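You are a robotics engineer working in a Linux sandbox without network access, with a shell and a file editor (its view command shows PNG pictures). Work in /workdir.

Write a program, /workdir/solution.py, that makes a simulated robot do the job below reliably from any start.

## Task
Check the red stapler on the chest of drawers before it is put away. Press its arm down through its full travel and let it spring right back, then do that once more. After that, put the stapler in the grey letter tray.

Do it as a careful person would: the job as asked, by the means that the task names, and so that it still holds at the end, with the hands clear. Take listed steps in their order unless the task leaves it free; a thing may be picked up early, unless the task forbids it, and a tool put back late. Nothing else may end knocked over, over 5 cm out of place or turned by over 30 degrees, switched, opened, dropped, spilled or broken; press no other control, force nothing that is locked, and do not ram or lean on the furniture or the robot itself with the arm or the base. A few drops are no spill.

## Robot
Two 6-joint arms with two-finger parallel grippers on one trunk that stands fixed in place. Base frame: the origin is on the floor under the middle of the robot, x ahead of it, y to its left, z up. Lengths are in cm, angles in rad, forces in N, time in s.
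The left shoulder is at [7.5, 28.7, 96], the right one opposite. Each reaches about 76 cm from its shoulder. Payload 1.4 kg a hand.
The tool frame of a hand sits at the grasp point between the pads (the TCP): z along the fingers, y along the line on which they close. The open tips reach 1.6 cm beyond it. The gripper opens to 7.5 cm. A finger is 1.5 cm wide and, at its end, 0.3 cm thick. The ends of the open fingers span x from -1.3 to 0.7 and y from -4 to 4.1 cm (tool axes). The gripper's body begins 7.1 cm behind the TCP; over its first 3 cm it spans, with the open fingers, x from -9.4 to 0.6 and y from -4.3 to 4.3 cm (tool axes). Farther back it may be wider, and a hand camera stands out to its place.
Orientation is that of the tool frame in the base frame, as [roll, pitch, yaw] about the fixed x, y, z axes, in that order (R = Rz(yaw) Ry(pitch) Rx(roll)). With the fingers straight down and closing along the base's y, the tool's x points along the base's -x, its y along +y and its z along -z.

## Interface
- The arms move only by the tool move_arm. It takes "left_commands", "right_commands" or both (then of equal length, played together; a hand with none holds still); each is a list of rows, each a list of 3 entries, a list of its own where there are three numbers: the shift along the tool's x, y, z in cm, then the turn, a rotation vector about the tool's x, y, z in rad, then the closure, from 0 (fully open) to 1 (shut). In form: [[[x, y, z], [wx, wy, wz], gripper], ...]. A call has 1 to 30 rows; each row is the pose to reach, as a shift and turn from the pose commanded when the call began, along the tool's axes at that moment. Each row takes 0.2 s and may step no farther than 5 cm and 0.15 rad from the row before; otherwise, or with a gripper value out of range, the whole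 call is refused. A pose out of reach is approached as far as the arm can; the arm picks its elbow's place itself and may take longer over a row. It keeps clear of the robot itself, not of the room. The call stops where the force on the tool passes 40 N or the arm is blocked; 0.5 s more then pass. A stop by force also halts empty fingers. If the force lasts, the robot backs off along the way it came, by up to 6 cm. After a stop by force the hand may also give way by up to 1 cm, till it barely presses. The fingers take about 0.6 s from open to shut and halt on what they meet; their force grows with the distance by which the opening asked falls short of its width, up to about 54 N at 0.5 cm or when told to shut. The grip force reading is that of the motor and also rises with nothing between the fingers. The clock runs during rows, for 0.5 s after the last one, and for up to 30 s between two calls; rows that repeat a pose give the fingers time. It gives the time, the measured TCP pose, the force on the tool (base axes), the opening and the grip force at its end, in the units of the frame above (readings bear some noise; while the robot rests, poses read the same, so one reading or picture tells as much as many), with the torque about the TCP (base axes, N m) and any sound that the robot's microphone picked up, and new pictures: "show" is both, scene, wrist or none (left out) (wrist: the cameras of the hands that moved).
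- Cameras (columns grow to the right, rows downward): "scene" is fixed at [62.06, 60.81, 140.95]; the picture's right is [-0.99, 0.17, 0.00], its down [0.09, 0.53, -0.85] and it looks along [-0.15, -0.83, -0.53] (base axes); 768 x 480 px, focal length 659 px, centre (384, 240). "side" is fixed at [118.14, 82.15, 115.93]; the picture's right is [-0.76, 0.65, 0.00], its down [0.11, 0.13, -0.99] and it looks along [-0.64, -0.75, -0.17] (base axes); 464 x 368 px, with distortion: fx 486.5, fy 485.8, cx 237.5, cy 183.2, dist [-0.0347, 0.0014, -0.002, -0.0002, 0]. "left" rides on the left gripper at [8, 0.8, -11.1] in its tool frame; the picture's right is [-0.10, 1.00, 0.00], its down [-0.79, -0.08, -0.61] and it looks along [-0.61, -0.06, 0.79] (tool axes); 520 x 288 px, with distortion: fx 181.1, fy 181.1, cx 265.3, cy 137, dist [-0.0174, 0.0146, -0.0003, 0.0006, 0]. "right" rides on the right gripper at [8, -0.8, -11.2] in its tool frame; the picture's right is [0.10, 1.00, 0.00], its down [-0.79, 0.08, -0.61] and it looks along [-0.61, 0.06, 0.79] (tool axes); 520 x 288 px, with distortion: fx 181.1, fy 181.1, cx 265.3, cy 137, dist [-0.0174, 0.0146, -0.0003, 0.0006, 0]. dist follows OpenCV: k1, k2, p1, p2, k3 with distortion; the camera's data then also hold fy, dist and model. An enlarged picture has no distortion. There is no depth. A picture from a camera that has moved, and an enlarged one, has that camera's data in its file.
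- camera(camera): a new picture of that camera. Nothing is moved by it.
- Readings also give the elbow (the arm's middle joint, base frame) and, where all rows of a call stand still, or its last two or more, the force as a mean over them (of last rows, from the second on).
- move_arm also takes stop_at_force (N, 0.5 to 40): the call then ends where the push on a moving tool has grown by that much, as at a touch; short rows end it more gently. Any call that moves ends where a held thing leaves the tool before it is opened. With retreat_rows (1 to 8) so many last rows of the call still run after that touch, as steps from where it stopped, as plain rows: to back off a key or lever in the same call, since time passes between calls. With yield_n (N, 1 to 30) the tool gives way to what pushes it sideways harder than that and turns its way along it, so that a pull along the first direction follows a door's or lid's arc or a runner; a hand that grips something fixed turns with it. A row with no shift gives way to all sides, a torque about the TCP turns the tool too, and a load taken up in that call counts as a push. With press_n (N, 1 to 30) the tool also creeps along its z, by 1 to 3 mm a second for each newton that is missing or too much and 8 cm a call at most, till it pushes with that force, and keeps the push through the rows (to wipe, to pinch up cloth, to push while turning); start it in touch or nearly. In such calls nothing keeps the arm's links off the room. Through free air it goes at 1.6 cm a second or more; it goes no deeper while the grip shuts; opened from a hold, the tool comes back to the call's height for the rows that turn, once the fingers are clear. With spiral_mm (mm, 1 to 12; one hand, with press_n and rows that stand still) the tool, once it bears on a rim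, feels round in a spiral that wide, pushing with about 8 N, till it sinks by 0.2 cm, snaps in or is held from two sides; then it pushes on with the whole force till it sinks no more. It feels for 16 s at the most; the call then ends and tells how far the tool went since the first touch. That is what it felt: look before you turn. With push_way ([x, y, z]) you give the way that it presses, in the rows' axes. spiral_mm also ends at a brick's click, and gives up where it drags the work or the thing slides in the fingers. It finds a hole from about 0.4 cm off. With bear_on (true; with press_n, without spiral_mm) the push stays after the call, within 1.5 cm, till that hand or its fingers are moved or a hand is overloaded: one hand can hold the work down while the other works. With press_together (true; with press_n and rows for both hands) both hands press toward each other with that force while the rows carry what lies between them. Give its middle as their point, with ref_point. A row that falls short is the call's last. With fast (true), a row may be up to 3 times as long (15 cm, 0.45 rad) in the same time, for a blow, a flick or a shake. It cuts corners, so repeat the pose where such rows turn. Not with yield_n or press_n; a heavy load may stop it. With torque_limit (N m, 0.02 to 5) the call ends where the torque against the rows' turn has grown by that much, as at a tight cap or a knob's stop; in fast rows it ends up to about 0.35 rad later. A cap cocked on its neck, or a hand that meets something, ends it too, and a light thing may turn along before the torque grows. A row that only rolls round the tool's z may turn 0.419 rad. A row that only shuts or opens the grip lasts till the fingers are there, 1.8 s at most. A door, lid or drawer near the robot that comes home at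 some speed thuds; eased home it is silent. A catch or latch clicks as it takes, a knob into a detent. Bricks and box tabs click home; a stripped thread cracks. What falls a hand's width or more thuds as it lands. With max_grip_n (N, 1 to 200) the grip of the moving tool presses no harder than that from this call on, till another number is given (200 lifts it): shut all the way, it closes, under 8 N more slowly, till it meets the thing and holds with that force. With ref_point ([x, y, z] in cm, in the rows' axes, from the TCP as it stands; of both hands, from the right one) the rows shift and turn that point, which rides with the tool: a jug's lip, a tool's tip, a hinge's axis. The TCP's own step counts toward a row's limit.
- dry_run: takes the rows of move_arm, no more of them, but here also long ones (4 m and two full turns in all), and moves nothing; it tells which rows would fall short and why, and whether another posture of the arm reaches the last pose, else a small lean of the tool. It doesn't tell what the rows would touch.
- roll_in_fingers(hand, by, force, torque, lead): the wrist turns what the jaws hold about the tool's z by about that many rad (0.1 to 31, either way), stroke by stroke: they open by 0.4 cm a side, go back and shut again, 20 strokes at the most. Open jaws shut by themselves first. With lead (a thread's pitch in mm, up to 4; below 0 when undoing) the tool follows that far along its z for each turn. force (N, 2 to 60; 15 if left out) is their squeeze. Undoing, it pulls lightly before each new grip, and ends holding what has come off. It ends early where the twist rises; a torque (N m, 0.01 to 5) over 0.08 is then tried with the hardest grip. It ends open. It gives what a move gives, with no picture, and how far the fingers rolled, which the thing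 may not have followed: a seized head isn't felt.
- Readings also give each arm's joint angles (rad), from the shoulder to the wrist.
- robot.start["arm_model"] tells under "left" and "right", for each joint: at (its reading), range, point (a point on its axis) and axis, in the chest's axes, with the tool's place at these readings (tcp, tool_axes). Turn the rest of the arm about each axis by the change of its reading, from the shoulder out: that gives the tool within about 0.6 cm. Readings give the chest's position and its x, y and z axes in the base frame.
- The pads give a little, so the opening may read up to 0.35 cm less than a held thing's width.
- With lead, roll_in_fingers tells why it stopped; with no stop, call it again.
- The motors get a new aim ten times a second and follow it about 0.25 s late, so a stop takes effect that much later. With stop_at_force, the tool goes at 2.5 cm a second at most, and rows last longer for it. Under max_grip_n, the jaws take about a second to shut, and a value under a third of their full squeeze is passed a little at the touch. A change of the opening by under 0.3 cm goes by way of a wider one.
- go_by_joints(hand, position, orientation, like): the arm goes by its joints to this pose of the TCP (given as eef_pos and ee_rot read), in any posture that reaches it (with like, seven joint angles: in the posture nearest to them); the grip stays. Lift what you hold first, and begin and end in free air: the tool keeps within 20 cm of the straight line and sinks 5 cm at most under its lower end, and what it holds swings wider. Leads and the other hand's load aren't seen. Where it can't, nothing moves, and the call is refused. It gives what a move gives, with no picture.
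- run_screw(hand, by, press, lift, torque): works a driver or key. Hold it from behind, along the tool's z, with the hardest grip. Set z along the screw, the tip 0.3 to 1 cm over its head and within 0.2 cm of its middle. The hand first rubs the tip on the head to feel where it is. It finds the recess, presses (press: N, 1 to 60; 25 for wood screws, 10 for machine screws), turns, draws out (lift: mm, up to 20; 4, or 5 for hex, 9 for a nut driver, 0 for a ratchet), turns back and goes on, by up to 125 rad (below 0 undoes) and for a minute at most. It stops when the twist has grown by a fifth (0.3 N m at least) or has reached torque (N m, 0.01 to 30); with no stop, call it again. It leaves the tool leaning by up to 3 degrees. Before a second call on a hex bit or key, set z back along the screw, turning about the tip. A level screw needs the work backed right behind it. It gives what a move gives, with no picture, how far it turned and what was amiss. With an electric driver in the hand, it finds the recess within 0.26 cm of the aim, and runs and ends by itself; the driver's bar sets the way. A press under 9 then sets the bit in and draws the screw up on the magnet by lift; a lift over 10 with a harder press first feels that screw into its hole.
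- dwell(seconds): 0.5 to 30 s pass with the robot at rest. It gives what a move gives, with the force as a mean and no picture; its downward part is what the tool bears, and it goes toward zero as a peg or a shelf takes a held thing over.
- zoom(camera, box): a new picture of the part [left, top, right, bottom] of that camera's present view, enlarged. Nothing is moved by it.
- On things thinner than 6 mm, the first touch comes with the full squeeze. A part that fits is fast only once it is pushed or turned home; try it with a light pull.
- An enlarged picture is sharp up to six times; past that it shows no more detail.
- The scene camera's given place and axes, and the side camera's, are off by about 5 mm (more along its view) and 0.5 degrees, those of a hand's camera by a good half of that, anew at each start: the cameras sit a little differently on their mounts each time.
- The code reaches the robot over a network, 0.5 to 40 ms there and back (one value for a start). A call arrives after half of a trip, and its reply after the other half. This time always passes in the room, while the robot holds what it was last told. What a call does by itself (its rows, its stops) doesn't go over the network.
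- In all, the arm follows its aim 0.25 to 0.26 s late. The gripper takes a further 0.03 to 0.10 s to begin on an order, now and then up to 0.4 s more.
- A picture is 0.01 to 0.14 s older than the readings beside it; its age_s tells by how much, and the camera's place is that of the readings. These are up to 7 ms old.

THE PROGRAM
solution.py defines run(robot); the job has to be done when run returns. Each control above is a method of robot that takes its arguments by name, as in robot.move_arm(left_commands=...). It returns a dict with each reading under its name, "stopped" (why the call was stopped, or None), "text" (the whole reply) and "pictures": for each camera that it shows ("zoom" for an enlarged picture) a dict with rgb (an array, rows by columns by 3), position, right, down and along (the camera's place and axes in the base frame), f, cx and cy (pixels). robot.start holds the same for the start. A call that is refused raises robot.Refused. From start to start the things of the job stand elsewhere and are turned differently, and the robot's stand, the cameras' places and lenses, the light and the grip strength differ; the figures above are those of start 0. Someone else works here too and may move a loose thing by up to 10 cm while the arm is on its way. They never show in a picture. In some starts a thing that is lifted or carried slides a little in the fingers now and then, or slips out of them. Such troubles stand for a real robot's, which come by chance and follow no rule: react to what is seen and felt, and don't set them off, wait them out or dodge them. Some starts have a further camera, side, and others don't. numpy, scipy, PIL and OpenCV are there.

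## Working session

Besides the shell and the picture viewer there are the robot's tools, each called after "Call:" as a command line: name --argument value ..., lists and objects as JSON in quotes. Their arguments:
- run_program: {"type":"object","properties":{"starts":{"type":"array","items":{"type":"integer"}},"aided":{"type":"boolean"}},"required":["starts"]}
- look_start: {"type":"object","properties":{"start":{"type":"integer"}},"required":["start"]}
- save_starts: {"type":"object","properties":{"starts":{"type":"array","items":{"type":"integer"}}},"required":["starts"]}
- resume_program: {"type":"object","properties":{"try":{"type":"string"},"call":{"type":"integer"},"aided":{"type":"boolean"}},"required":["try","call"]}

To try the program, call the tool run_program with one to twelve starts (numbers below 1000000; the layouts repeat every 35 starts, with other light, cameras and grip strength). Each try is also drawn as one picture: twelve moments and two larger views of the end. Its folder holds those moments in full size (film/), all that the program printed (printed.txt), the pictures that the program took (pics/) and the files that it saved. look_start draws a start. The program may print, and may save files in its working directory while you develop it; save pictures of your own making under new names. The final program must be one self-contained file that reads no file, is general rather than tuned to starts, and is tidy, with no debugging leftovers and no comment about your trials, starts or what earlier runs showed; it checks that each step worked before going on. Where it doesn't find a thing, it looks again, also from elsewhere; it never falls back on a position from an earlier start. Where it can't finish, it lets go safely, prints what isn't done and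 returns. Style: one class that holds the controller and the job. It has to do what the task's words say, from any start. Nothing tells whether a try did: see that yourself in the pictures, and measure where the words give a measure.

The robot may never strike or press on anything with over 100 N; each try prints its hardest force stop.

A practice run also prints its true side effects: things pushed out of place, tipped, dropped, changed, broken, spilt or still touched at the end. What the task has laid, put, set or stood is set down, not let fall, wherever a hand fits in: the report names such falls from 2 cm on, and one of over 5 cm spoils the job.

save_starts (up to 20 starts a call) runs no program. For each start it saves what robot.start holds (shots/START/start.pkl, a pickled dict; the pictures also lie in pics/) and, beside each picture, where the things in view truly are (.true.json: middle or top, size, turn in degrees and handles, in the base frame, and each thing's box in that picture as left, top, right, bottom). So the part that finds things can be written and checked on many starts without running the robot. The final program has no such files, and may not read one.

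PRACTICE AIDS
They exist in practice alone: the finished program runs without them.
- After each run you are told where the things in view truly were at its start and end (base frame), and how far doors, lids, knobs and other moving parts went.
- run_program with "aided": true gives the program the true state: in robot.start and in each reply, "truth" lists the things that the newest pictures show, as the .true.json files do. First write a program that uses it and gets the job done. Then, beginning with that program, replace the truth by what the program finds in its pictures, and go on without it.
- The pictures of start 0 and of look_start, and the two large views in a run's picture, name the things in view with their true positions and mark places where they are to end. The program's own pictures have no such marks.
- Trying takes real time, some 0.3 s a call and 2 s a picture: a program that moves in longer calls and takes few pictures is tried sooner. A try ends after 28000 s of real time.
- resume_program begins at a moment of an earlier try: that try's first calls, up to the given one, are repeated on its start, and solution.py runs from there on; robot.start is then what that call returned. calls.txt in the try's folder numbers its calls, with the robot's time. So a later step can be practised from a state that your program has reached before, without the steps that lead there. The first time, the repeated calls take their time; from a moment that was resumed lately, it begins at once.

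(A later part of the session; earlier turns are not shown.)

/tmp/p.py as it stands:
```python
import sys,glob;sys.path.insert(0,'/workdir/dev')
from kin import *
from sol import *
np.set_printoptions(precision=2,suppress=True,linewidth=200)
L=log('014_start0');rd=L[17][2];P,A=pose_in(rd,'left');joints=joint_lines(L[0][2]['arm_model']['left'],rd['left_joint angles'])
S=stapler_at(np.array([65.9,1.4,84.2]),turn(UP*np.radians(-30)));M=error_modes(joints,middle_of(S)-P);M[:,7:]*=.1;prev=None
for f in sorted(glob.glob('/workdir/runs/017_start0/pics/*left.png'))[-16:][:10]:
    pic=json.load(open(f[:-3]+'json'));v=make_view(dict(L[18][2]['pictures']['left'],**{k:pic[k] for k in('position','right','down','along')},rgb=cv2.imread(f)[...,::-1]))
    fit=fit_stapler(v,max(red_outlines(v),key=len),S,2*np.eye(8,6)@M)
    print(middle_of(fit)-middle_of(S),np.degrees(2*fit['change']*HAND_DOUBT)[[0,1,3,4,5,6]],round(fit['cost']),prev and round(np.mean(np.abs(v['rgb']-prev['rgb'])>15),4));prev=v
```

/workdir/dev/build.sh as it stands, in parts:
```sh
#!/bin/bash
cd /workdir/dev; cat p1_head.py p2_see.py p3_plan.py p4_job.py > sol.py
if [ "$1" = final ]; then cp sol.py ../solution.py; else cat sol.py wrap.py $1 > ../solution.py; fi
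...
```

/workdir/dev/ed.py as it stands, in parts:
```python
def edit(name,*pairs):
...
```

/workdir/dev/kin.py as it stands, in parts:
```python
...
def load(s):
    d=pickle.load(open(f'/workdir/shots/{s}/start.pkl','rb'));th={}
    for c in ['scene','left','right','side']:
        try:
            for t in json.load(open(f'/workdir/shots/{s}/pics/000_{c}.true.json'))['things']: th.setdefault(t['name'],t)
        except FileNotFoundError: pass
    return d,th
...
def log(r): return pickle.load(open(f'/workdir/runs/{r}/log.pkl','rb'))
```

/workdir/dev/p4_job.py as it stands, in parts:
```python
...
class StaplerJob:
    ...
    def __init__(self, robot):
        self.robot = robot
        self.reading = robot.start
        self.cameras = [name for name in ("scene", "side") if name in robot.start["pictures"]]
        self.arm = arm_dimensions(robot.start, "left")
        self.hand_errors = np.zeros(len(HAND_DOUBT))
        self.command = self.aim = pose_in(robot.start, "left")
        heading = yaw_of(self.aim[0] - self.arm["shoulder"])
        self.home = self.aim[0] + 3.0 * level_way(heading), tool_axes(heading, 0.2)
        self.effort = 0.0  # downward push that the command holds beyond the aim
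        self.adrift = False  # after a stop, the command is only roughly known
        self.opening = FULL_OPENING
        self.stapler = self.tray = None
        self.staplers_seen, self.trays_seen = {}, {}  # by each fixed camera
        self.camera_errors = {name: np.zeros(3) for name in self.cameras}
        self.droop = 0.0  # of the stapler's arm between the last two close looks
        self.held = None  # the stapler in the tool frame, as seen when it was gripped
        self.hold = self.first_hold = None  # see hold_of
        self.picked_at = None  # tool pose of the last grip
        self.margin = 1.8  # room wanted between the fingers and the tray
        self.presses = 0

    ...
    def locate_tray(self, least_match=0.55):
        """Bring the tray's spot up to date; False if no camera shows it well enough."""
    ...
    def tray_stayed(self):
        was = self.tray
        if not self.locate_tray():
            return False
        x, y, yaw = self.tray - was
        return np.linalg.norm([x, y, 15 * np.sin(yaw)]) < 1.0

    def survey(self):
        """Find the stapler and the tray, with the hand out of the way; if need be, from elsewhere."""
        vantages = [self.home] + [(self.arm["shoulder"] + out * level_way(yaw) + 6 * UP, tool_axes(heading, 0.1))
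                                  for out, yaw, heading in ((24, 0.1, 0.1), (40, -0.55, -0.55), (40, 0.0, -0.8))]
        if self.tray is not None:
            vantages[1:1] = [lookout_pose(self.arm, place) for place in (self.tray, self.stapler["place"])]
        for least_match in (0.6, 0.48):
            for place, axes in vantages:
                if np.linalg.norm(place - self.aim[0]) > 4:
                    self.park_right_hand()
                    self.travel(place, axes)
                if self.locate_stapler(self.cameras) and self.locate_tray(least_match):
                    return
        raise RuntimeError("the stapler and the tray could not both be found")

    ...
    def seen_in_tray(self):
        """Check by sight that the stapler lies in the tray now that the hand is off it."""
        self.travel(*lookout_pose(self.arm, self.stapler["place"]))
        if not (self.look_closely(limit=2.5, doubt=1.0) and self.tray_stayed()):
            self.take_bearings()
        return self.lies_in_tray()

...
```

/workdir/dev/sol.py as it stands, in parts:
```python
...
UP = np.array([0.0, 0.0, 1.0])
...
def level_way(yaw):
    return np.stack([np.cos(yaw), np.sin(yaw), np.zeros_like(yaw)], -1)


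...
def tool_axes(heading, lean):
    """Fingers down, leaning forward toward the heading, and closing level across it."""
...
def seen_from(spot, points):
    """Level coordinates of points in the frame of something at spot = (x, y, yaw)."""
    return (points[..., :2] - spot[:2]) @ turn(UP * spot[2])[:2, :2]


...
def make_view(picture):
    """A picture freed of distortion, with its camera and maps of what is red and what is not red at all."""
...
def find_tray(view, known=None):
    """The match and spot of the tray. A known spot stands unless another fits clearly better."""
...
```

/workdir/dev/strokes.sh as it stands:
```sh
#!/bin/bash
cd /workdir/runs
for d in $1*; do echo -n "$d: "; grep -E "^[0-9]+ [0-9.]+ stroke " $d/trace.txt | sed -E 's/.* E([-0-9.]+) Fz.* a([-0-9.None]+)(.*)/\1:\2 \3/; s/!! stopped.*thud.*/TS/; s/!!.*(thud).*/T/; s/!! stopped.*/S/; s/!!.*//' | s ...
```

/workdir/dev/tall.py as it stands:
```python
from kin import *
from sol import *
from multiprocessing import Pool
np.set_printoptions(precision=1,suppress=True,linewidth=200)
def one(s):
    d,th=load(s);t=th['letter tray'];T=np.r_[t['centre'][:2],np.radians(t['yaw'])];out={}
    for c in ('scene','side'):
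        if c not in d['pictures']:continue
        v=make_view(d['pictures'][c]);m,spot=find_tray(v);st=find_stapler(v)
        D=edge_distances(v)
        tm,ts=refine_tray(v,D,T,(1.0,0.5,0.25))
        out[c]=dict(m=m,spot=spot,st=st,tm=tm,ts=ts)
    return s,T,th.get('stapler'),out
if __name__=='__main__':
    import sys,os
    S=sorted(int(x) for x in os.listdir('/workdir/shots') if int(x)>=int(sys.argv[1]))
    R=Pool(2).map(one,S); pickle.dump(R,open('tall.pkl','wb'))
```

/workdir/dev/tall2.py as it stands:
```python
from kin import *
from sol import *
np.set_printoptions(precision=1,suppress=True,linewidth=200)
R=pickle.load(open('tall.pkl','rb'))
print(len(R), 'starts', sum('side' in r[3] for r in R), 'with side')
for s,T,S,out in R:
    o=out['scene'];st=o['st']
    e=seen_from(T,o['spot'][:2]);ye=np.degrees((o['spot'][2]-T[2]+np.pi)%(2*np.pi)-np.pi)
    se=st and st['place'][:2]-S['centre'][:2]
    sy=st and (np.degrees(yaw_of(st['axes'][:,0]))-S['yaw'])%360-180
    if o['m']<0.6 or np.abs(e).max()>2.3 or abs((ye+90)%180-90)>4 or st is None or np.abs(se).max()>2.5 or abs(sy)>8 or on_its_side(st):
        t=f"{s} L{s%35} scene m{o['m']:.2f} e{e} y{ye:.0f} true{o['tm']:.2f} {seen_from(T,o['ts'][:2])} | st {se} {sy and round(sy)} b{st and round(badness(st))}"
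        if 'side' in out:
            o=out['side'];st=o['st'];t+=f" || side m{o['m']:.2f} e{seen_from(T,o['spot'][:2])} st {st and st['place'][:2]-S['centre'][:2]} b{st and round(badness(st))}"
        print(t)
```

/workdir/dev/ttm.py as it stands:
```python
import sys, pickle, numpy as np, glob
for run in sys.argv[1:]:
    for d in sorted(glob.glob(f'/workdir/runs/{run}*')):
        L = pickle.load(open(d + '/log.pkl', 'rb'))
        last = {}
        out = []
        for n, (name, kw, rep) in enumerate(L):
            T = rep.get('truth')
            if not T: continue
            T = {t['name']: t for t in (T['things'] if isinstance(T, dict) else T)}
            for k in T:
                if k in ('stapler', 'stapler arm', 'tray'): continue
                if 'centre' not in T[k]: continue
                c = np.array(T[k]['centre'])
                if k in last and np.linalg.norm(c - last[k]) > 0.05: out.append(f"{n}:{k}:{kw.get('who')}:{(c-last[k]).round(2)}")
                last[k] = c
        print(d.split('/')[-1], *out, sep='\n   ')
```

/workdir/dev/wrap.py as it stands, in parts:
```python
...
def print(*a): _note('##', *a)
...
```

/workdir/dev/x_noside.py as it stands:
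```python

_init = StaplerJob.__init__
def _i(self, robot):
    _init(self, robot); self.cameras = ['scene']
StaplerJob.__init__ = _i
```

View /workdir/pics/a.png

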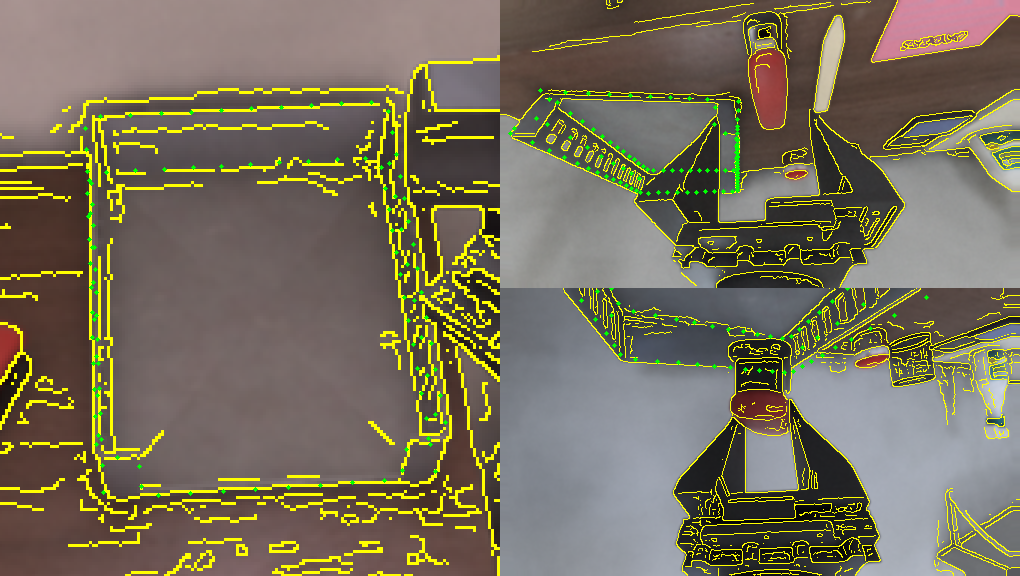

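```bash
cd /workdir/dev && python3 - <<'E'
from ed import edit
edit('p4_job.py',
('''        was = self.tray
        if not self.locate_tray():
            return False
''','''        """Whether the tray is where it was. If it is hidden, that calls for a look from elsewhere the first time."""
        was = self.tray
        if not self.locate_tray():
            self.times_hidden += 1
            return self.times_hidden > 1
'''),
('''        self.droop = 0.0  #''','''        self.times_hidden = 0  # how often no fixed camera showed the tray
        self.droop = 0.0  #'''),
('''doubt=1.0) and self.tray_stayed()):''','''doubt=1.0) and self.locate_tray()):'''),
('''        vantages = [self.home] + [(self.arm["shoulder"] + out * level_way(yaw) + 6 * UP, tool_axes(heading, 0.1))
                                  for out, yaw, heading in ((24, 0.1, 0.1), (40, -0.55, -0.55), (40, 0.0, -0.8))]
''','''        vantages = [self.home] + [(self.arm["shoulder"] + out * level_way(yaw) + 6 * UP, tool_axes(yaw, 0.2))
                                  for out, yaw in ((28, 0.9), (40, -0.55), (28, -0.1))]
'''))
E
grep -n "TRAY_INSIDE =" p*.py; sed -i 's/^TRAY_INSIDE = .*/TRAY_INSIDE = grid([-10, 0, 10], [-15.5, -5, 5, 15.5], [TRAY_FLOOR])/' p2_see.py; ./build.sh x_noside.py; cp tall.pkl tall_old.pkl
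export OMP_NUM_THREADS=1 OPENBLAS_NUM_THREADS=1; python3 tall.py 0; python3 tall2.py; python3 - <<'E'
from kin import *
from sol import *
np.set_printoptions(precision=2,suppress=True,linewidth=200)
for f in('tall_old.pkl','tall.pkl'):
    R=pickle.load(open(f,'rb'))
    for c in('scene','side'):
        E=np.array([seen_from(T,o[c]['spot'][:2]) for s,T,S,o in R if o[c]['m']>.6]);M=np.array([o[c]['m'] for s,T,S,o in R])
        print(f,c,len(E),np.sqrt((E**2).mean(0)),np.sort(np.abs(E).max(1))[-6:],np.sort(M)[:6])
for r,ns in(('028_start148',range(1,8)),('039_start363',range(1,60)),('039_start148',range(1,30))):
    L=log(r)
    for n in ns:
        if L[n][1].get('camera')=='scene' and L[n][0]=='camera':
            m,s=find_tray(make_view(L[n][2]['pictures']['scene']));print(n,round(m,2),s[:2],end='; ')
    print()
E
```

```text
p2_see.py:77:TRAY_INSIDE = grid([-6, 0, 6], [-10, -3, 3, 10], [TRAY_FLOOR])
p2_v3.py:77:TRAY_INSIDE = grid([-6, 0, 6], [-10, -3, 3, 10], [TRAY_FLOOR])
per.py:63:TRAY_INSIDE = np.array([(x, y, TRAY_FLOOR) for x in (-6, 0, 6) for y in (-10, -3, 3, 10)], float)
1114 sol.py
175 starts 175 with side
48 L13 scene m0.48 e[-0.1  1.8] y2 true0.49 [-0.4  1.7] | st [ 1. -1.] 1 b19 || side m0.76 e[1.  0.3] st [-0.2 -1.1] b20
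148 L8 scene m0.57 e[-0.8 -1.3] y0 true0.57 [-0.9 -1.2] | st [-0.4  0.7] 0 b27 || side m0.64 e[2.4 0.1] st [-1.9 -2.4] b38
363 L13 scene m0.51 e[ 0.6 -0.4] y0 true0.52 [ 0.6 -0.4] | st [-0.5 -0.4] 0 b18 || side m0.70 e[0.9 0.6] st [-0.1 -1.3] b21
368 L18 scene m0.56 e[ 0.4 -1.2] y0 true0.56 [ 0.3 -1.1] | st [ 0.8 -0.4] 1 b14 || side m0.72 e[ 1.  -0.7] st [ 0.5 -0.2] b23
tall_old.pkl scene 171 [0.8  0.76] [1.98 2.01 2.02 2.05 2.17 2.23] [0.48 0.51 0.51 0.56 0.63 0.65]
tall_old.pkl side 171 [1.09 0.58] [2.82 3.12 3.34 3.71 3.91 4.17] [0.51 0.52 0.58 0.6  0.6  0.61]
tall.pkl scene 171 [0.8  0.76] [1.98 2.01 2.02 2.05 2.17 2.23] [0.48 0.51 0.56 0.57 0.63 0.65]
tall.pkl side 172 [1.05 0.58] [2.62 2.62 2.74 2.82 3.34 4.26] [0.51 0.52 0.55 0.61 0.61 0.62]
1 0.55 [ 56.5 -14. ]; 5 0.61 [ 56.75 -13.  ]; 
1 0.52 [ 55.75 -11.5 ]; 3 0.52 [ 55.75 -11.5 ]; 6 0.36 [50.  -4.5]; 8 0.34 [60.   -5.75]; 10 0.59 [ 56.   -12.25]; 12 0.6 [ 56. -12.]; 14 0.47 [ 56.  -11.5]; 19 0.47 [ 56.25 -12.  ]; 22 0.62 [ 55.75 -11.5 ]; 24 0.61 [ 55.75 -11.5 ]; 38 0.41 [81.25  0.5 ]; 41 0.6 [ 56. -12.]; 43 0.61 [ 56. -12.]; 57 0.43 [81.5   0.25]; 
1 0.55 [ 56.5 -14. ]; 3 0.6 [ 57.25 -13.75]; 6 0.6 [ 56.5  -13.25]; 8 0.59 [ 56.  -13.5]; 10 0.52 [ 58.5  -14.75]; 12 0.54 [ 59.25 -15.5 ]; 14 0.48 [ 57.   -13.25]; 19 0.51 [ 56.25 -13.5 ]; 22 0.59 [ 56.75 -13.75]; 24 0.6 [ 56.5  -13.25]; 
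```

Call:
run_program --starts '[363,337,48,148,300,301,302,303,304,305]' --aided true

```text
start 363: the program ran to its end; ended at 131 s after 125 calls; force stops 0; side effects: none; picture: runs/040_start363/film.png
truly, at the start (base frame, cm): stapler arm middle [59.4, 15.1, 84.1], turned to -0.0 degrees (shut 0.0, open 9.0); stapler middle [59.3, 15.2, 81.6], turned -46.0 degrees; tray top [56.7, -12.0, 80.4], turned -149.0 degrees; letter tray middle [56.7, -12.0, 83.2], turned -149.0 degrees; cream paper creaser middle [65.9, 19.7, 80.3], turned 138.0 degrees
truly, at the end (base frame, cm): stapler arm middle [49.4, -8.3, 84.5], turned to -0.0 degrees (shut 0.0, open 9.0); stapler middle [49.3, -8.2, 82.0], turned -57.0 degrees; tray top [56.8, -12.1, 80.4], turned -149.0 degrees; cream paper creaser middle [65.9, 19.7, 80.3], turned 138.0 degrees; letter tray middle [56.8, -12.1, 83.2], turned -149.0 degrees
truly, parts that move: stapler arm turns from 0 (shut) to 9 (open) degrees: -0 at the start, -0 to 9 on the way, -0 at the end; top chest drawer slides from 0 (shut) to 343 (open) mm: 0 at the start, 0 to 0 on the way, 0 at the end; dial turns from 0 (shut) to 355 (open) degrees: 0 at the start, 0 to 0 on the way, 0 at the end; second chest drawer slides from 0 (shut) to 343 (open) mm: 0 at the start, 0 to 0 on the way, 0 at the end
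## Done locate_tray@3 locate_tray@22 tray_stayed@22 locate_tray@41 locate_tray@47 P P locate_tray@73 locate_tray@79 r0.92 h3.2/33 locate_tray@96

start 337: the program ran to its end; ended at 120 s after 109 calls; force stops 0; side effects: none; picture: runs/040_start337/film.png
truly, at the start (base frame, cm): stapler arm middle [69.1, 1.8, 84.1], turned to -0.0 degrees (shut 0.0, open 9.0); stapler middle [69.2, 1.8, 81.6], turned 158.0 degrees; tray top [57.8, -15.4, 80.4], turned -135.0 degrees; letter tray middle [57.8, -15.4, 83.2], turned -135.0 degrees
truly, at the end (base frame, cm): stapler arm middle [57.5, -6.7, 84.5], turned to -0.0 degrees (shut 0.0, open 9.0); stapler middle [57.6, -6.8, 82.0], turned 136.0 degrees; tray top [57.9, -15.4, 80.4], turned -135.0 degrees; letter tray middle [57.9, -15.4, 83.2], turned -135.0 degrees
truly, parts that move: stapler arm turns from 0 (shut) to 9 (open) degrees: -0 at the start, -0 to 9 on the way, -0 at the end; top chest drawer slides from 0 (shut) to 343 (open) mm: 0 at the start, 0 to 0 on the way, 0 at the end; dial turns from 0 (shut) to 355 (open) degrees: 0 at the start, 0 to 0 on the way, 0 at the end; second chest drawer slides from 0 (shut) to 343 (open) mm: 0 at the start, 0 to 0 on the way, 0 at the end
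## Done P P r0.90 h4.1/52

start 48: the program ran to its end; ended at 109 s after 105 calls; force stops 0; side effects: none; picture: runs/040_start48/film.png
truly, at the start (base frame, cm): stapler arm middle [59.4, 15.1, 84.1], turned to -0.0 degrees (shut 0.0, open 9.0); stapler middle [59.3, 15.2, 81.6], turned -46.0 degrees; tray top [56.7, -12.0, 80.4], turned -149.0 degrees; letter tray middle [56.7, -12.0, 83.2], turned -149.0 degrees; cream paper creaser middle [65.9, 19.7, 80.3], turned 138.0 degrees
truly, at the end (base frame, cm): stapler arm middle [49.2, -9.3, 84.5], turned to -0.0 degrees (shut 0.0, open 9.0); stapler middle [49.1, -9.2, 82.0], turned -58.0 degrees; tray top [56.8, -12.1, 80.4], turned -149.0 degrees; letter tray middle [56.8, -12.1, 83.2], turned -149.0 degrees; cream paper creaser middle [65.9, 19.7, 80.3], turned 138.0 degrees
truly, parts that move: stapler arm turns from 0 (shut) to 9 (open) degrees: -0 at the start, -0 to 9 on the way, -0 at the end; top chest drawer slides from 0 (shut) to 343 (open) mm: 0 at the start, 0 to 0 on the way, 0 at the end; dial turns from 0 (shut) to 355 (open) degrees: 0 at the start, 0 to 0 on the way, 0 at the end; second chest drawer slides from 0 (shut) to 343 (open) mm: 0 at the start, 0 to 0 on the way, 0 at the end
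## Done locate_tray@3 P P r0.94 h3.3/33

start 148: the program ran to its end; ended at 114 s after 105 calls; force stops 0; side effects: none; picture: runs/040_start148/film.png
truly, at the start (base frame, cm): stapler arm middle [66.3, 7.9, 84.1], turned to -0.0 degrees (shut 0.0, open 9.0); stapler middle [66.3, 8.0, 81.6], turned -69.0 degrees; tray top [56.9, -14.5, 80.4], turned -135.0 degrees; letter tray middle [56.9, -14.5, 83.2], turned -135.0 degrees
truly, at the end (base frame, cm): stapler arm middle [54.9, -8.1, 84.5], turned to -0.0 degrees (shut 0.0, open 9.0); stapler middle [54.8, -8.0, 82.0], turned -49.0 degrees; tray top [57.0, -14.6, 80.4], turned -135.0 degrees; letter tray middle [57.0, -14.6, 83.2], turned -135.0 degrees
truly, parts that move: stapler arm turns from 0 (shut) to 9 (open) degrees: -0 at the start, -0 to 9 on the way, -0 at the end; top chest drawer slides from 0 (shut) to 343 (open) mm: 0 at the start, 0 to 0 on the way, 0 at the end; dial turns from 0 (shut) to 355 (open) degrees: 0 at the start, 0 to 0 on the way, 0 at the end; second chest drawer slides from 0 (shut) to 343 (open) mm: 0 at the start, 0 to 0 on the way, 0 at the end
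## Done stapler_stayed@7 P P r0.91 h3.3/48

start 300: the program ran to its end; ended at 100 s after 102 calls; force stops 0; side effects: none; picture: runs/040_start300/film.png
truly, at the start (base frame, cm): stapler arm middle [65.1, 16.7, 84.1], turned to -0.0 degrees (shut 0.0, open 9.0); stapler middle [65.0, 16.8, 81.6], turned -31.0 degrees; tray top [55.7, -7.5, 80.4], turned 132.0 degrees; letter tray middle [55.7, -7.5, 83.2], turned 132.0 degrees
truly, at the end (base frame, cm): stapler arm middle [53.1, -7.5, 84.5], turned to -0.0 degrees (shut 0.0, open 9.0); stapler middle [53.0, -7.4, 82.0], turned -48.0 degrees; tray top [55.9, -7.7, 80.4], turned 132.0 degrees; letter tray middle [55.9, -7.7, 83.2], turned 132.0 degrees; cream paper creaser middle [69.2, 23.5, 80.3], turned 138.0 degrees
truly, parts that move: stapler arm turns from 0 (shut) to 9 (open) degrees: -0 at the start, -0 to 9 on the way, -0 at the end; top chest drawer slides from 0 (shut) to 343 (open) mm: 0 at the start, 0 to 0 on the way, 0 at the end; dial turns from 0 (shut) to 355 (open) degrees: 0 at the start, 0 to 0 on the way, 0 at the end; second chest drawer slides from 0 (shut) to 343 (open) mm: 0 at the start, 0 to 0 on the way, 0 at the end
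## Done P P r0.95 h3.4/36

start 301: the program ran to its end; ended at 159 s after 156 calls; force stops 0; side effects: none; picture: runs/040_start301/film.png
truly, at the start (base frame, cm): stapler arm middle [62.1, 10.4, 84.1], turned to -0.0 degrees (shut 0.0, open 9.0); stapler middle [62.2, 10.3, 81.6], turned 119.0 degrees; tray top [50.0, -9.4, 80.4], turned -135.0 degrees; letter tray middle [50.0, -9.4, 83.2], turned -135.0 degrees; cream paper creaser middle [65.4, 18.3, 80.3], turned 138.0 degrees
truly, at the end (base frame, cm): stapler arm middle [51.7, -11.0, 84.5], turned to -0.0 degrees (shut 0.0, open 9.0); stapler middle [51.8, -11.1, 82.0], turned 146.0 degrees; tray top [50.0, -9.4, 80.4], turned -135.0 degrees; letter tray middle [50.0, -9.4, 83.2], turned -135.0 degrees; cream paper creaser middle [65.4, 18.3, 80.3], turned 138.0 degrees
truly, parts that move: stapler arm turns from 0 (shut) to 9 (open) degrees: -0 at the start, -0 to 9 on the way, -0 at the end; top chest drawer slides from 0 (shut) to 343 (open) mm: 0 at the start, 0 to 0 on the way, 0 at the end; dial turns from 0 (shut) to 355 (open) degrees: 0 at the start, 0 to 0 on the way, 0 at the end; second chest drawer slides from 0 (shut) to 343 (open) mm: 0 at the start, 0 to 0 on the way, 0 at the end
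## Done P P r0.92 h3.1/45 still_held@81 r0.94 h3.3/48 STOP@77

start 302: the program ran to its end; ended at 163 s after 130 calls; force stops 0; side effects: none; picture: runs/040_start302/film.png
truly, at the start (base frame, cm): stapler arm middle [69.1, 1.8, 84.1], turned to -0.0 degrees (shut 0.0, open 9.0); stapler middle [69.2, 1.8, 81.6], turned 158.0 degrees; tray top [57.8, -15.4, 80.4], turned -135.0 degrees; letter tray middle [57.8, -15.4, 83.2], turned -135.0 degrees
truly, at the end (base frame, cm): stapler arm middle [51.2, -12.8, 84.5], turned to -0.0 degrees (shut 0.0, open 9.0); stapler middle [51.3, -12.9, 82.0], turned 138.0 degrees; tray top [57.9, -15.5, 80.4], turned -135.0 degrees; letter tray middle [57.9, -15.5, 83.2], turned -135.0 degrees
truly, parts that move: stapler arm turns from 0 (shut) to 9 (open) degrees: -0 at the start, -0 to 9 on the way, -0 at the end; top chest drawer slides from 0 (shut) to 343 (open) mm: 0 at the start, 0 to 0 on the way, 0 at the end; dial turns from 0 (shut) to 355 (open) degrees: 0 at the start, 0 to 0 on the way, 0 at the end; second chest drawer slides from 0 (shut) to 343 (open) mm: 0 at the start, 0 to 0 on the way, 0 at the end
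## Done look_closely@18 P P r0.60 h4.1/60 h4.1/59 h3.6/49 h3.7/57

start 303: the program ran to its end; ended at 106 s after 105 calls; force stops 0; side effects: none; picture: runs/040_start303/film.png
truly, at the start (base frame, cm): stapler arm middle [62.2, 5.4, 84.1], turned to -0.0 degrees (shut 0.0, open 9.0); stapler middle [62.2, 5.2, 81.6], turned 116.0 degrees; tray top [50.8, -15.2, 80.4], turned 55.0 degrees; letter tray middle [50.8, -15.2, 83.2], turned 55.0 degrees; cream paper creaser middle [66.8, 12.7, 80.3], turned 138.0 degrees
truly, at the end (base frame, cm): stapler arm middle [51.2, -15.1, 84.5], turned to -0.0 degrees (shut 0.0, open 9.0); stapler middle [51.3, -15.2, 82.0], turned 127.0 degrees; tray top [50.8, -15.2, 80.4], turned 55.0 degrees; letter tray middle [50.8, -15.2, 83.2], turned 55.0 degrees; cream paper creaser middle [66.8, 12.7, 80.3], turned 138.0 degrees
truly, parts that move: stapler arm turns from 0 (shut) to 9 (open) degrees: -0 at the start, -0 to 9 on the way, -0 at the end; top chest drawer slides from 0 (shut) to 343 (open) mm: 0 at the start, 0 to 0 on the way, 0 at the end; dial turns from 0 (shut) to 355 (open) degrees: 0 at the start, 0 to 0 on the way, 0 at the end; second chest drawer slides from 0 (shut) to 343 (open) mm: 0 at the start, 0 to 0 on the way, 0 at the end
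## Done P P r0.94 h3.1/51

start 304: the program ran to its end; ended at 110 s after 104 calls; force stops 0; side effects: none; picture: runs/040_start304/film.png
truly, at the start (base frame, cm): stapler arm middle [65.0, 7.2, 84.1], turned to -0.0 degrees (shut 0.0, open 9.0); stapler middle [65.1, 7.1, 81.6], turned 142.0 degrees; tray top [55.6, -14.8, 80.4], turned -126.0 degrees; letter tray middle [55.6, -14.8, 83.2], turned -126.0 degrees
truly, at the end (base frame, cm): stapler arm middle [51.1, -11.1, 84.5], turned to -0.0 degrees (shut 0.0, open 9.0); stapler middle [51.2, -11.2, 82.0], turned 145.0 degrees; tray top [55.6, -14.9, 80.4], turned -126.0 degrees; letter tray middle [55.6, -14.9, 83.2], turned -126.0 degrees; cream paper creaser middle [70.9, 9.6, 80.3], turned 138.0 degrees
truly, parts that move: stapler arm turns from 0 (shut) to 9 (open) degrees: -0 at the start, -0 to 9 on the way, -0 at the end; top chest drawer slides from 0 (shut) to 343 (open) mm: 0 at the start, 0 to 0 on the way, 0 at the end; dial turns from 0 (shut) to 355 (open) degrees: 0 at the start, 0 to 0 on the way, 0 at the end; second chest drawer slides from 0 (shut) to 343 (open) mm: 0 at the start, 0 to 0 on the way, 0 at the end
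## Done P P r0.90 h3.1/40

start 305: the program ran to its end; ended at 142 s after 139 calls; force stops 0; side effects: none; picture: runs/040_start305/film.png
truly, at the start (base frame, cm): stapler arm middle [57.6, 13.7, 84.1], turned to -0.0 degrees (shut 0.0, open 9.0); stapler middle [57.6, 13.9, 81.6], turned -62.0 degrees; tray top [49.6, -11.3, 80.4], turned -154.0 degrees; letter tray middle [49.6, -11.3, 83.2], turned -154.0 degrees; cream paper creaser middle [66.0, 19.6, 80.3], turned 138.0 degrees
truly, at the end (base frame, cm): stapler arm middle [51.7, -14.3, 84.5], turned to -0.0 degrees (shut 0.0, open 9.0); stapler middle [51.6, -14.2, 82.0], turned -46.0 degrees; tray top [49.7, -11.4, 80.4], turned -154.0 degrees; letter tray middle [49.7, -11.4, 83.2], turned -154.0 degrees; cream paper creaser middle [66.0, 19.6, 80.3], turned 138.0 degrees
truly, parts that move: stapler arm turns from 0 (shut) to 9 (open) degrees: -0 at the start, -0 to 9 on the way, -0 at the end; top chest drawer slides from 0 (shut) to 343 (open) mm: 0 at the start, 0 to 0 on the way, 0 at the end; dial turns from 0 (shut) to 355 (open) degrees: 0 at the start, 0 to 0 on the way, 0 at the end; second chest drawer slides from 0 (shut) to 343 (open) mm: 0 at the start, 0 to 0 on the way, 0 at the end
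## Done P stroke@31 look_closely@35 P P r0.90 h3.5/49
```

```bash
cd /workdir/dev; ./strokes.sh 040; python3 ttm.py 040 | grep -v "0\.[012] \+-\?0\.[012 ]" | tr '\n' ' '
```

```text
040_start148: 4.8:9.0T 5.0:9.0 | 4.8:9.0T 5.0:9.0 | 
040_start300: 4.8:9.0T 5.0:9.0 | 4.8:9.0T 5.0:9.0 | 
040_start301: 4.8:8.7T 5.0:9.0 | 4.8:8.2 5.0:9.0T 5.6:9.0 | 
040_start302: 4.8:9.0T 5.0:9.0 | 4.8:9.0T 5.0:9.0 | 
040_start303: 4.8:9.0T 5.0:9.0 | 4.8:7.8 5.0:9.0T 5.6:9.0 | 
040_start304: 4.8:8.7T 5.0:9.0 | 4.8:7.9T 5.0:9.0 | 
040_start305: 4.8:-0.0 5.0:-0.0 5.6:-0.0 | 4.8:9.0T 5.0:9.0 | 4.8:9.0T 5.0:9.0 | 
040_start337: 4.8:9.0T 5.0:9.0 | 4.8:8.9T 5.0:9.0 | 
040_start363: 4.8:9.0T 5.0:9.0 | 4.8:9.0T 5.0:9.0 | 
040_start48: 4.8:9.0T 5.0:9.0 | 4.8:9.0T 5.0:9.0 | 
040_start148 040_start300 040_start301 040_start302 040_start303 040_start304 040_start305 040_start337 040_start363 040_start48 
```

```bash
cd /workdir/dev; ./build.sh; awk 'length>120{print FILENAME": "FNR": "length}' p1_head.py p2_see.py p3_plan.py p4_job.py; python3 -m pyflakes sol.py 2>&1 | head; python3 - <<'E'
import re
s=open('sol.py').read()
for n in re.findall(r'def (\w+)',s)+re.findall(r'^([A-Z_]+)',s,re.M)+sorted(set(re.findall(r'self\.(\w+)',s))):
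    if len(re.findall(r'\b'+n+r'\b',s))<2: print('unused',n)
E
for p in p2_see p3_plan p4_job; do cp $p.py ${p%%_*}_v4.py; done
```

```text
1114 sol.py
p4_job.py: 242: 121
python3.13: No module named pyflakes
unused __init__
unused L
```

Call:
run_program --starts '[306,307,308,309,310,311,312,313,314,316,317,318]' --aided true

```text
start 306: the program ran to its end; ended at 111 s after 111 calls; force stops 0; side effects: none; picture: runs/041_start306/film.png
truly, at the start (base frame, cm): stapler arm middle [62.2, 8.2, 84.1], turned to -0.0 degrees (shut 0.0, open 9.0); stapler middle [62.1, 8.3, 81.6], turned -62.0 degrees; tray top [58.0, -20.2, 80.4], turned 31.0 degrees; letter tray middle [58.0, -20.2, 83.2], turned 31.0 degrees
truly, at the end (base frame, cm): stapler arm middle [51.8, -16.1, 84.5], turned to -0.0 degrees (shut 0.0, open 9.0); stapler middle [51.8, -16.0, 82.0], turned -55.0 degrees; tray top [58.0, -20.3, 80.4], turned 31.0 degrees; letter tray middle [58.0, -20.3, 83.2], turned 31.0 degrees; cream paper creaser middle [70.5, 15.1, 80.3], turned 138.0 degrees
truly, parts that move: stapler arm turns from 0 (shut) to 9 (open) degrees: -0 at the start, -0 to 9 on the way, -0 at the end; top chest drawer slides from 0 (shut) to 343 (open) mm: 0 at the start, 0 to 0 on the way, 0 at the end; dial turns from 0 (shut) to 355 (open) degrees: 0 at the start, 0 to 0 on the way, 0 at the end; second chest drawer slides from 0 (shut) to 343 (open) mm: 0 at the start, 0 to 0 on the way, 0 at the end
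## Done P P r0.70 h3.5/42

start 307: the program ran to its end; ended at 102 s after 106 calls; force stops 0; side effects: none; picture: runs/041_start307/film.png
truly, at the start (base frame, cm): stapler arm middle [59.3, 12.4, 84.1], turned to -0.0 degrees (shut 0.0, open 9.0); stapler middle [59.2, 12.5, 81.6], turned -48.0 degrees; tray top [54.4, -12.0, 80.4], turned -135.0 degrees; letter tray middle [54.4, -12.0, 83.2], turned -135.0 degrees
truly, at the end (base frame, cm): stapler arm middle [51.9, -5.3, 84.5], turned to -0.0 degrees (shut 0.0, open 9.0); stapler middle [51.8, -5.2, 82.0], turned -45.0 degrees; tray top [54.5, -12.1, 80.4], turned -135.0 degrees; letter tray middle [54.5, -12.1, 83.2], turned -135.0 degrees; cream paper creaser middle [69.9, 15.7, 80.3], turned 138.0 degrees
truly, parts that move: stapler arm turns from 0 (shut) to 9 (open) degrees: -0 at the start, -0 to 9 on the way, -0 at the end; top chest drawer slides from 0 (shut) to 343 (open) mm: 0 at the start, 0 to 0 on the way, 0 at the end; dial turns from 0 (shut) to 355 (open) degrees: 0 at the start, 0 to 0 on the way, 0 at the end; second chest drawer slides from 0 (shut) to 343 (open) mm: 0 at the start, 0 to 0 on the way, 0 at the end
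## Done P P r0.92 h3.4/30

start 308: the program ran to its end; ended at 114 s after 108 calls; force stops 0; side effects: none; picture: runs/041_start308/film.png
truly, at the start (base frame, cm): stapler arm middle [55.2, 10.8, 84.1], turned to -0.0 degrees (shut 0.0, open 9.0); stapler middle [55.1, 10.7, 81.6], turned 37.0 degrees; tray top [54.9, -16.4, 80.4], turned -46.0 degrees; letter tray middle [54.9, -16.4, 83.2], turned -46.0 degrees; cream paper creaser middle [67.6, 13.4, 80.3], turned 138.0 degrees
truly, at the end (base frame, cm): stapler arm middle [50.7, -17.2, 84.5], turned to -0.0 degrees (shut 0.0, open 9.0); stapler middle [50.6, -17.1, 82.0], turned -47.0 degrees; tray top [54.9, -16.4, 80.4], turned -46.0 degrees; letter tray middle [54.9, -16.4, 83.2], turned -46.0 degrees; cream paper creaser middle [67.6, 13.4, 80.3], turned 138.0 degrees
truly, parts that move: stapler arm turns from 0 (shut) to 9 (open) degrees: -0 at the start, -0 to 9 on the way, -0 at the end; top chest drawer slides from 0 (shut) to 343 (open) mm: 0 at the start, 0 to 0 on the way, 0 at the end; dial turns from 0 (shut) to 355 (open) degrees: 0 at the start, 0 to 0 on the way, 0 at the end; second chest drawer slides from 0 (shut) to 343 (open) mm: 0 at the start, 0 to 0 on the way, 0 at the end
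## Done P P r0.86 h3.2/45 h3.2/46 h3.2/44

start 309: the program ran to its end; ended at 101 s after 105 calls; force stops 0; side effects: none; picture: runs/041_start309/film.png
truly, at the start (base frame, cm): stapler arm middle [59.2, 10.3, 84.1], turned to -0.0 degrees (shut 0.0, open 9.0); stapler middle [59.0, 10.4, 81.6], turned -32.0 degrees; tray top [55.3, -17.1, 80.4], turned 45.0 degrees; letter tray middle [55.3, -17.1, 83.2], turned 45.0 degrees; cream paper creaser middle [66.2, 19.4, 80.3], turned 138.0 degrees
truly, at the end (base frame, cm): stapler arm middle [49.0, -13.7, 84.5], turned to -0.0 degrees (shut 0.0, open 9.0); stapler middle [48.9, -13.6, 82.0], turned -46.0 degrees; tray top [55.4, -17.2, 80.4], turned 45.0 degrees; letter tray middle [55.4, -17.2, 83.2], turned 45.0 degrees; cream paper creaser middle [66.2, 19.4, 80.3], turned 138.0 degrees
truly, parts that move: stapler arm turns from 0 (shut) to 9 (open) degrees: -0 at the start, -0 to 9 on the way, -0 at the end; top chest drawer slides from 0 (shut) to 343 (open) mm: 0 at the start, 0 to 0 on the way, 0 at the end; dial turns from 0 (shut) to 355 (open) degrees: 0 at the start, 0 to 0 on the way, 0 at the end; second chest drawer slides from 0 (shut) to 343 (open) mm: 0 at the start, 0 to 0 on the way, 0 at the end
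## Done P P r0.86 h3.4/43

start 310: the program ran to its end; ended at 268 s after 245 calls; force stops 0; side effects: none; picture: runs/041_start310/film.png
truly, at the start (base frame, cm): stapler arm middle [70.4, 8.1, 84.1], turned to -0.0 degrees (shut 0.0, open 9.0); stapler middle [70.3, 8.1, 81.6], turned -2.0 degrees; tray top [65.0, -13.0, 80.4], turned 108.0 degrees; index card middle [63.3, 27.0, 80.1], turned -88.0 degrees; letter tray middle [65.0, -13.0, 83.2], turned 108.0 degrees
truly, at the end (base frame, cm): stapler arm middle [64.0, 7.3, 84.1], turned to -0.0 degrees (shut 0.0, open 9.0); stapler middle [63.9, 7.3, 81.6], turned -3.0 degrees; tray top [66.4, -15.1, 80.4], turned 113.0 degrees; index card middle [63.3, 27.0, 80.1], turned -88.0 degrees; cream paper creaser middle [68.6, 15.5, 80.3], turned -177.0 degrees
truly, parts that move: stapler arm turns from 0 (shut) to 9 (open) degrees: -0 at the start, -0 to 9 on the way, -0 at the end; top chest drawer slides from 0 (shut) to 343 (open) mm: 0 at the start, 0 to 0 on the way, 0 at the end; dial turns from 0 (shut) to 355 (open) degrees: 0 at the start, 0 to 0 on the way, 0 at the end; second chest drawer slides from 0 (shut) to 343 (open) mm: 0 at the start, 0 to 0 on the way, 0 at the end
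## Stopped, because the stapler could not be brought down in the tray. Not done: 0 of the two presses, and setting the stapler down in the letter tray. P stroke@37 look_closely@41 P P r0.88 h3.6/49 rest_on@138 rest_on@162 rest_on@184 rest_on@208 rest_on@232 rest_on@240 STOP@241

start 311: the program ran to its end; ended at 101 s after 106 calls; force stops 0; side effects: none; picture: runs/041_start311/film.png
truly, at the start (base frame, cm): stapler arm middle [59.5, 4.6, 84.1], turned to -0.0 degrees (shut 0.0, open 9.0); stapler middle [59.5, 4.7, 81.6], turned -56.0 degrees; tray top [56.0, -17.5, 80.4], turned -135.0 degrees; letter tray middle [56.0, -17.5, 83.2], turned -135.0 degrees
truly, at the end (base frame, cm): stapler arm middle [50.0, -14.1, 84.5], turned to -0.0 degrees (shut 0.0, open 9.0); stapler middle [49.9, -14.0, 82.0], turned -45.0 degrees; tray top [56.2, -17.7, 80.4], turned -135.0 degrees; letter tray middle [56.2, -17.7, 83.2], turned -135.0 degrees
truly, parts that move: stapler arm turns from 0 (shut) to 9 (open) degrees: -0 at the start, -0 to 9 on the way, -0 at the end; top chest drawer slides from 0 (shut) to 343 (open) mm: 0 at the start, 0 to 0 on the way, 0 at the end; dial turns from 0 (shut) to 355 (open) degrees: 0 at the start, 0 to 0 on the way, 0 at the end; second chest drawer slides from 0 (shut) to 343 (open) mm: 0 at the start, 0 to 0 on the way, 0 at the end
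## Done P P r0.79 h3.6/40

start 312: the program ran to its end; ended at 188 s after 185 calls; force stops 0; side effects: none; picture: runs/041_start312/film.png
truly, at the start (base frame, cm): stapler arm middle [63.9, 13.5, 84.1], turned to -0.0 degrees (shut 0.0, open 9.0); stapler middle [63.9, 13.6, 81.6], turned -67.0 degrees; tray top [61.2, -11.7, 80.4], turned -135.0 degrees; letter tray middle [61.2, -11.7, 83.2], turned -135.0 degrees
truly, at the end (base frame, cm): stapler arm middle [56.5, -7.3, 84.5], turned to -0.0 degrees (shut 0.0, open 9.0); stapler middle [56.4, -7.2, 82.0], turned -45.0 degrees; tray top [61.2, -11.7, 80.4], turned -135.0 degrees; letter tray middle [61.2, -11.7, 83.2], turned -135.0 degrees
truly, parts that move: stapler arm turns from 0 (shut) to 9 (open) degrees: -0 at the start, -0 to 9 on the way, -0 at the end; top chest drawer slides from 0 (shut) to 343 (open) mm: 0 at the start, 0 to 0 on the way, 0 at the end; dial turns from 0 (shut) to 355 (open) degrees: 0 at the start, 0 to 0 on the way, 0 at the end; second chest drawer slides from 0 (shut) to 343 (open) mm: 0 at the start, 0 to 0 on the way, 0 at the end
## Done look_closely@27 P P r0.83 h3.7/51 still_held@109 r0.89 h3.7/46 STOP@105

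start 313: the program ran to its end; ended at 105 s after 106 calls; force stops 0; side effects: none; picture: runs/041_start313/film.png
truly, at the start (base frame, cm): stapler arm middle [67.8, 7.7, 84.1], turned to -0.0 degrees (shut 0.0, open 9.0); stapler middle [67.7, 7.8, 81.6], turned -52.0 degrees; tray top [54.0, -8.1, 80.4], turned -123.0 degrees; letter tray middle [54.0, -8.1, 83.2], turned -123.0 degrees
truly, at the end (base frame, cm): stapler arm middle [57.4, -11.0, 84.5], turned to -0.0 degrees (shut 0.0, open 9.0); stapler middle [57.3, -10.9, 82.0], turned -42.0 degrees; tray top [54.2, -8.3, 80.4], turned -123.0 degrees; letter tray middle [54.2, -8.3, 83.2], turned -123.0 degrees
truly, parts that move: stapler arm turns from 0 (shut) to 9 (open) degrees: -0 at the start, -0 to 9 on the way, -0 at the end; dial turns from 0 (shut) to 355 (open) degrees: 0 at the start, 0 to 0 on the way, 0 at the end; top chest drawer slides from 0 (shut) to 343 (open) mm: 0 at the start, 0 to 0 on the way, 0 at the end; second chest drawer slides from 0 (shut) to 343 (open) mm: 0 at the start, 0 to 0 on the way, 0 at the end
## Done P P r0.95 h3.8/48

start 314: the program ran to its end; ended at 162 s after 160 calls; force stops 0; side effects: none; picture: runs/041_start314/film.png
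truly, at the start (base frame, cm): stapler arm middle [57.3, 12.4, 84.1], turned to -0.0 degrees (shut 0.0, open 9.0); stapler middle [57.3, 12.2, 81.6], turned 117.0 degrees; tray top [51.0, -8.6, 80.4], turned -135.0 degrees; letter tray middle [51.0, -8.6, 83.2], turned -135.0 degrees; cream paper creaser middle [66.4, 19.2, 80.3], turned 138.0 degrees
truly, at the end (base frame, cm): stapler arm middle [54.7, -11.0, 84.5], turned to -0.0 degrees (shut 0.0, open 9.0); stapler middle [54.8, -11.1, 82.0], turned 148.0 degrees; tray top [51.0, -8.6, 80.4], turned -135.0 degrees; letter tray middle [51.0, -8.6, 83.2], turned -135.0 degrees; cream paper creaser middle [66.4, 19.2, 80.3], turned 138.0 degrees
truly, parts that move: stapler arm turns from 0 (shut) to 9 (open) degrees: -0 at the start, -0 to 9 on the way, -0 at the end; top chest drawer slides from 0 (shut) to 343 (open) mm: 0 at the start, 0 to 0 on the way, 0 at the end; dial turns from 0 (shut) to 355 (open) degrees: 0 at the start, 0 to 0 on the way, 0 at the end; second chest drawer slides from 0 (shut) to 343 (open) mm: 0 at the start, 0 to 0 on the way, 0 at the end
## Done P P r0.90 h3.3/45 still_held@84 r0.85 h3.2/48

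start 316: the program ran to its end; ended at 105 s after 106 calls; force stops 0; side effects: none; picture: runs/041_start316/film.png
truly, at the start (base frame, cm): stapler arm middle [63.0, 10.5, 84.1], turned to -0.0 degrees (shut 0.0, open 9.0); stapler middle [62.9, 10.6, 81.6], turned -47.0 degrees; tray top [46.4, -4.1, 80.4], turned 69.0 degrees; letter tray middle [46.4, -4.1, 83.2], turned 69.0 degrees
truly, at the end (base frame, cm): stapler arm middle [47.8, -3.9, 84.5], turned to -0.0 degrees (shut 0.0, open 9.0); stapler middle [47.7, -3.8, 82.0], turned -48.0 degrees; tray top [46.6, -4.2, 80.4], turned 69.0 degrees; letter tray middle [46.6, -4.2, 83.2], turned 69.0 degrees; cream paper creaser middle [68.5, 17.1, 80.3], turned 138.0 degrees
truly, parts that move: stapler arm turns from 0 (shut) to 9 (open) degrees: -0 at the start, -0 to 9 on the way, -0 at the end; dial turns from 0 (shut) to 355 (open) degrees: 0 at the start, 0 to 0 on the way, 0 at the end; top chest drawer slides from 0 (shut) to 343 (open) mm: 0 at the start, 0 to 0 on the way, 0 at the end; second chest drawer slides from 0 (shut) to 343 (open) mm: 0 at the start, 0 to 0 on the way, 0 at the end
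## Done P P r0.93 h3.7/42

start 317: the program ran to its end; ended at 101 s after 105 calls; force stops 0; side effects: none; picture: runs/041_start317/film.png
truly, at the start (base frame, cm): stapler arm middle [55.8, 3.4, 84.1], turned to -0.0 degrees (shut 0.0, open 9.0); stapler middle [55.7, 3.5, 81.6], turned -41.0 degrees; tray top [46.7, -12.7, 80.4], turned -135.0 degrees; letter tray middle [46.7, -12.7, 83.2], turned -135.0 degrees; cream paper creaser middle [62.2, 15.1, 80.3], turned 138.0 degrees
truly, at the end (base frame, cm): stapler arm middle [47.7, -12.7, 84.5], turned to -0.0 degrees (shut 0.0, open 9.0); stapler middle [47.6, -12.6, 82.0], turned -46.0 degrees; tray top [46.7, -12.7, 80.4], turned -135.0 degrees; letter tray middle [46.7, -12.7, 83.2], turned -135.0 degrees; cream paper creaser middle [62.2, 15.1, 80.3], turned 138.0 degrees; index card middle [66.5, 26.9, 80.1], turned -133.0 degrees
truly, parts that move: stapler arm turns from 0 (shut) to 9 (open) degrees: -0 at the start, -0 to 9 on the way, -0 at the end; dial turns from 0 (shut) to 355 (open) degrees: 0 at the start, 0 to 0 on the way, 0 at the end; top chest drawer slides from 0 (shut) to 343 (open) mm: 0 at the start, 0 to 0 on the way, 0 at the end; second chest drawer slides from 0 (shut) to 343 (open) mm: 0 at the start, 0 to 0 on the way, 0 at the end
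## Done P P r0.92 h4.0/46

start 318: the program ran to its end; ended at 120 s after 110 calls; force stops 0; side effects: none; picture: runs/041_start318/film.png
truly, at the start (base frame, cm): stapler arm middle [67.8, 9.4, 84.1], turned to -0.0 degrees (shut 0.0, open 9.0); stapler middle [67.9, 9.3, 81.6], turned 133.0 degrees; tray top [50.3, -8.2, 80.4], turned -39.0 degrees; letter tray middle [50.3, -8.2, 83.2], turned -39.0 degrees
truly, at the end (base frame, cm): stapler arm middle [50.1, -11.3, 84.5], turned to -0.0 degrees (shut 0.0, open 9.0); stapler middle [50.1, -11.4, 82.0], turned 92.0 degrees; tray top [50.3, -8.2, 80.4], turned -39.0 degrees; letter tray middle [50.3, -8.2, 83.2], turned -39.0 degrees
truly, parts that move: stapler arm turns from 0 (shut) to 9 (open) degrees: -0 at the start, -0 to 9 on the way, -0 at the end; top chest drawer slides from 0 (shut) to 343 (open) mm: 0 at the start, 0 to 0 on the way, 0 at the end; dial turns from 0 (shut) to 355 (open) degrees: 0 at the start, 0 to 0 on the way, 0 at the end; second chest drawer slides from 0 (shut) to 343 (open) mm: 0 at the start, 0 to 0 on the way, 0 at the end
## Done P P r0.84 h3.5/52
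```

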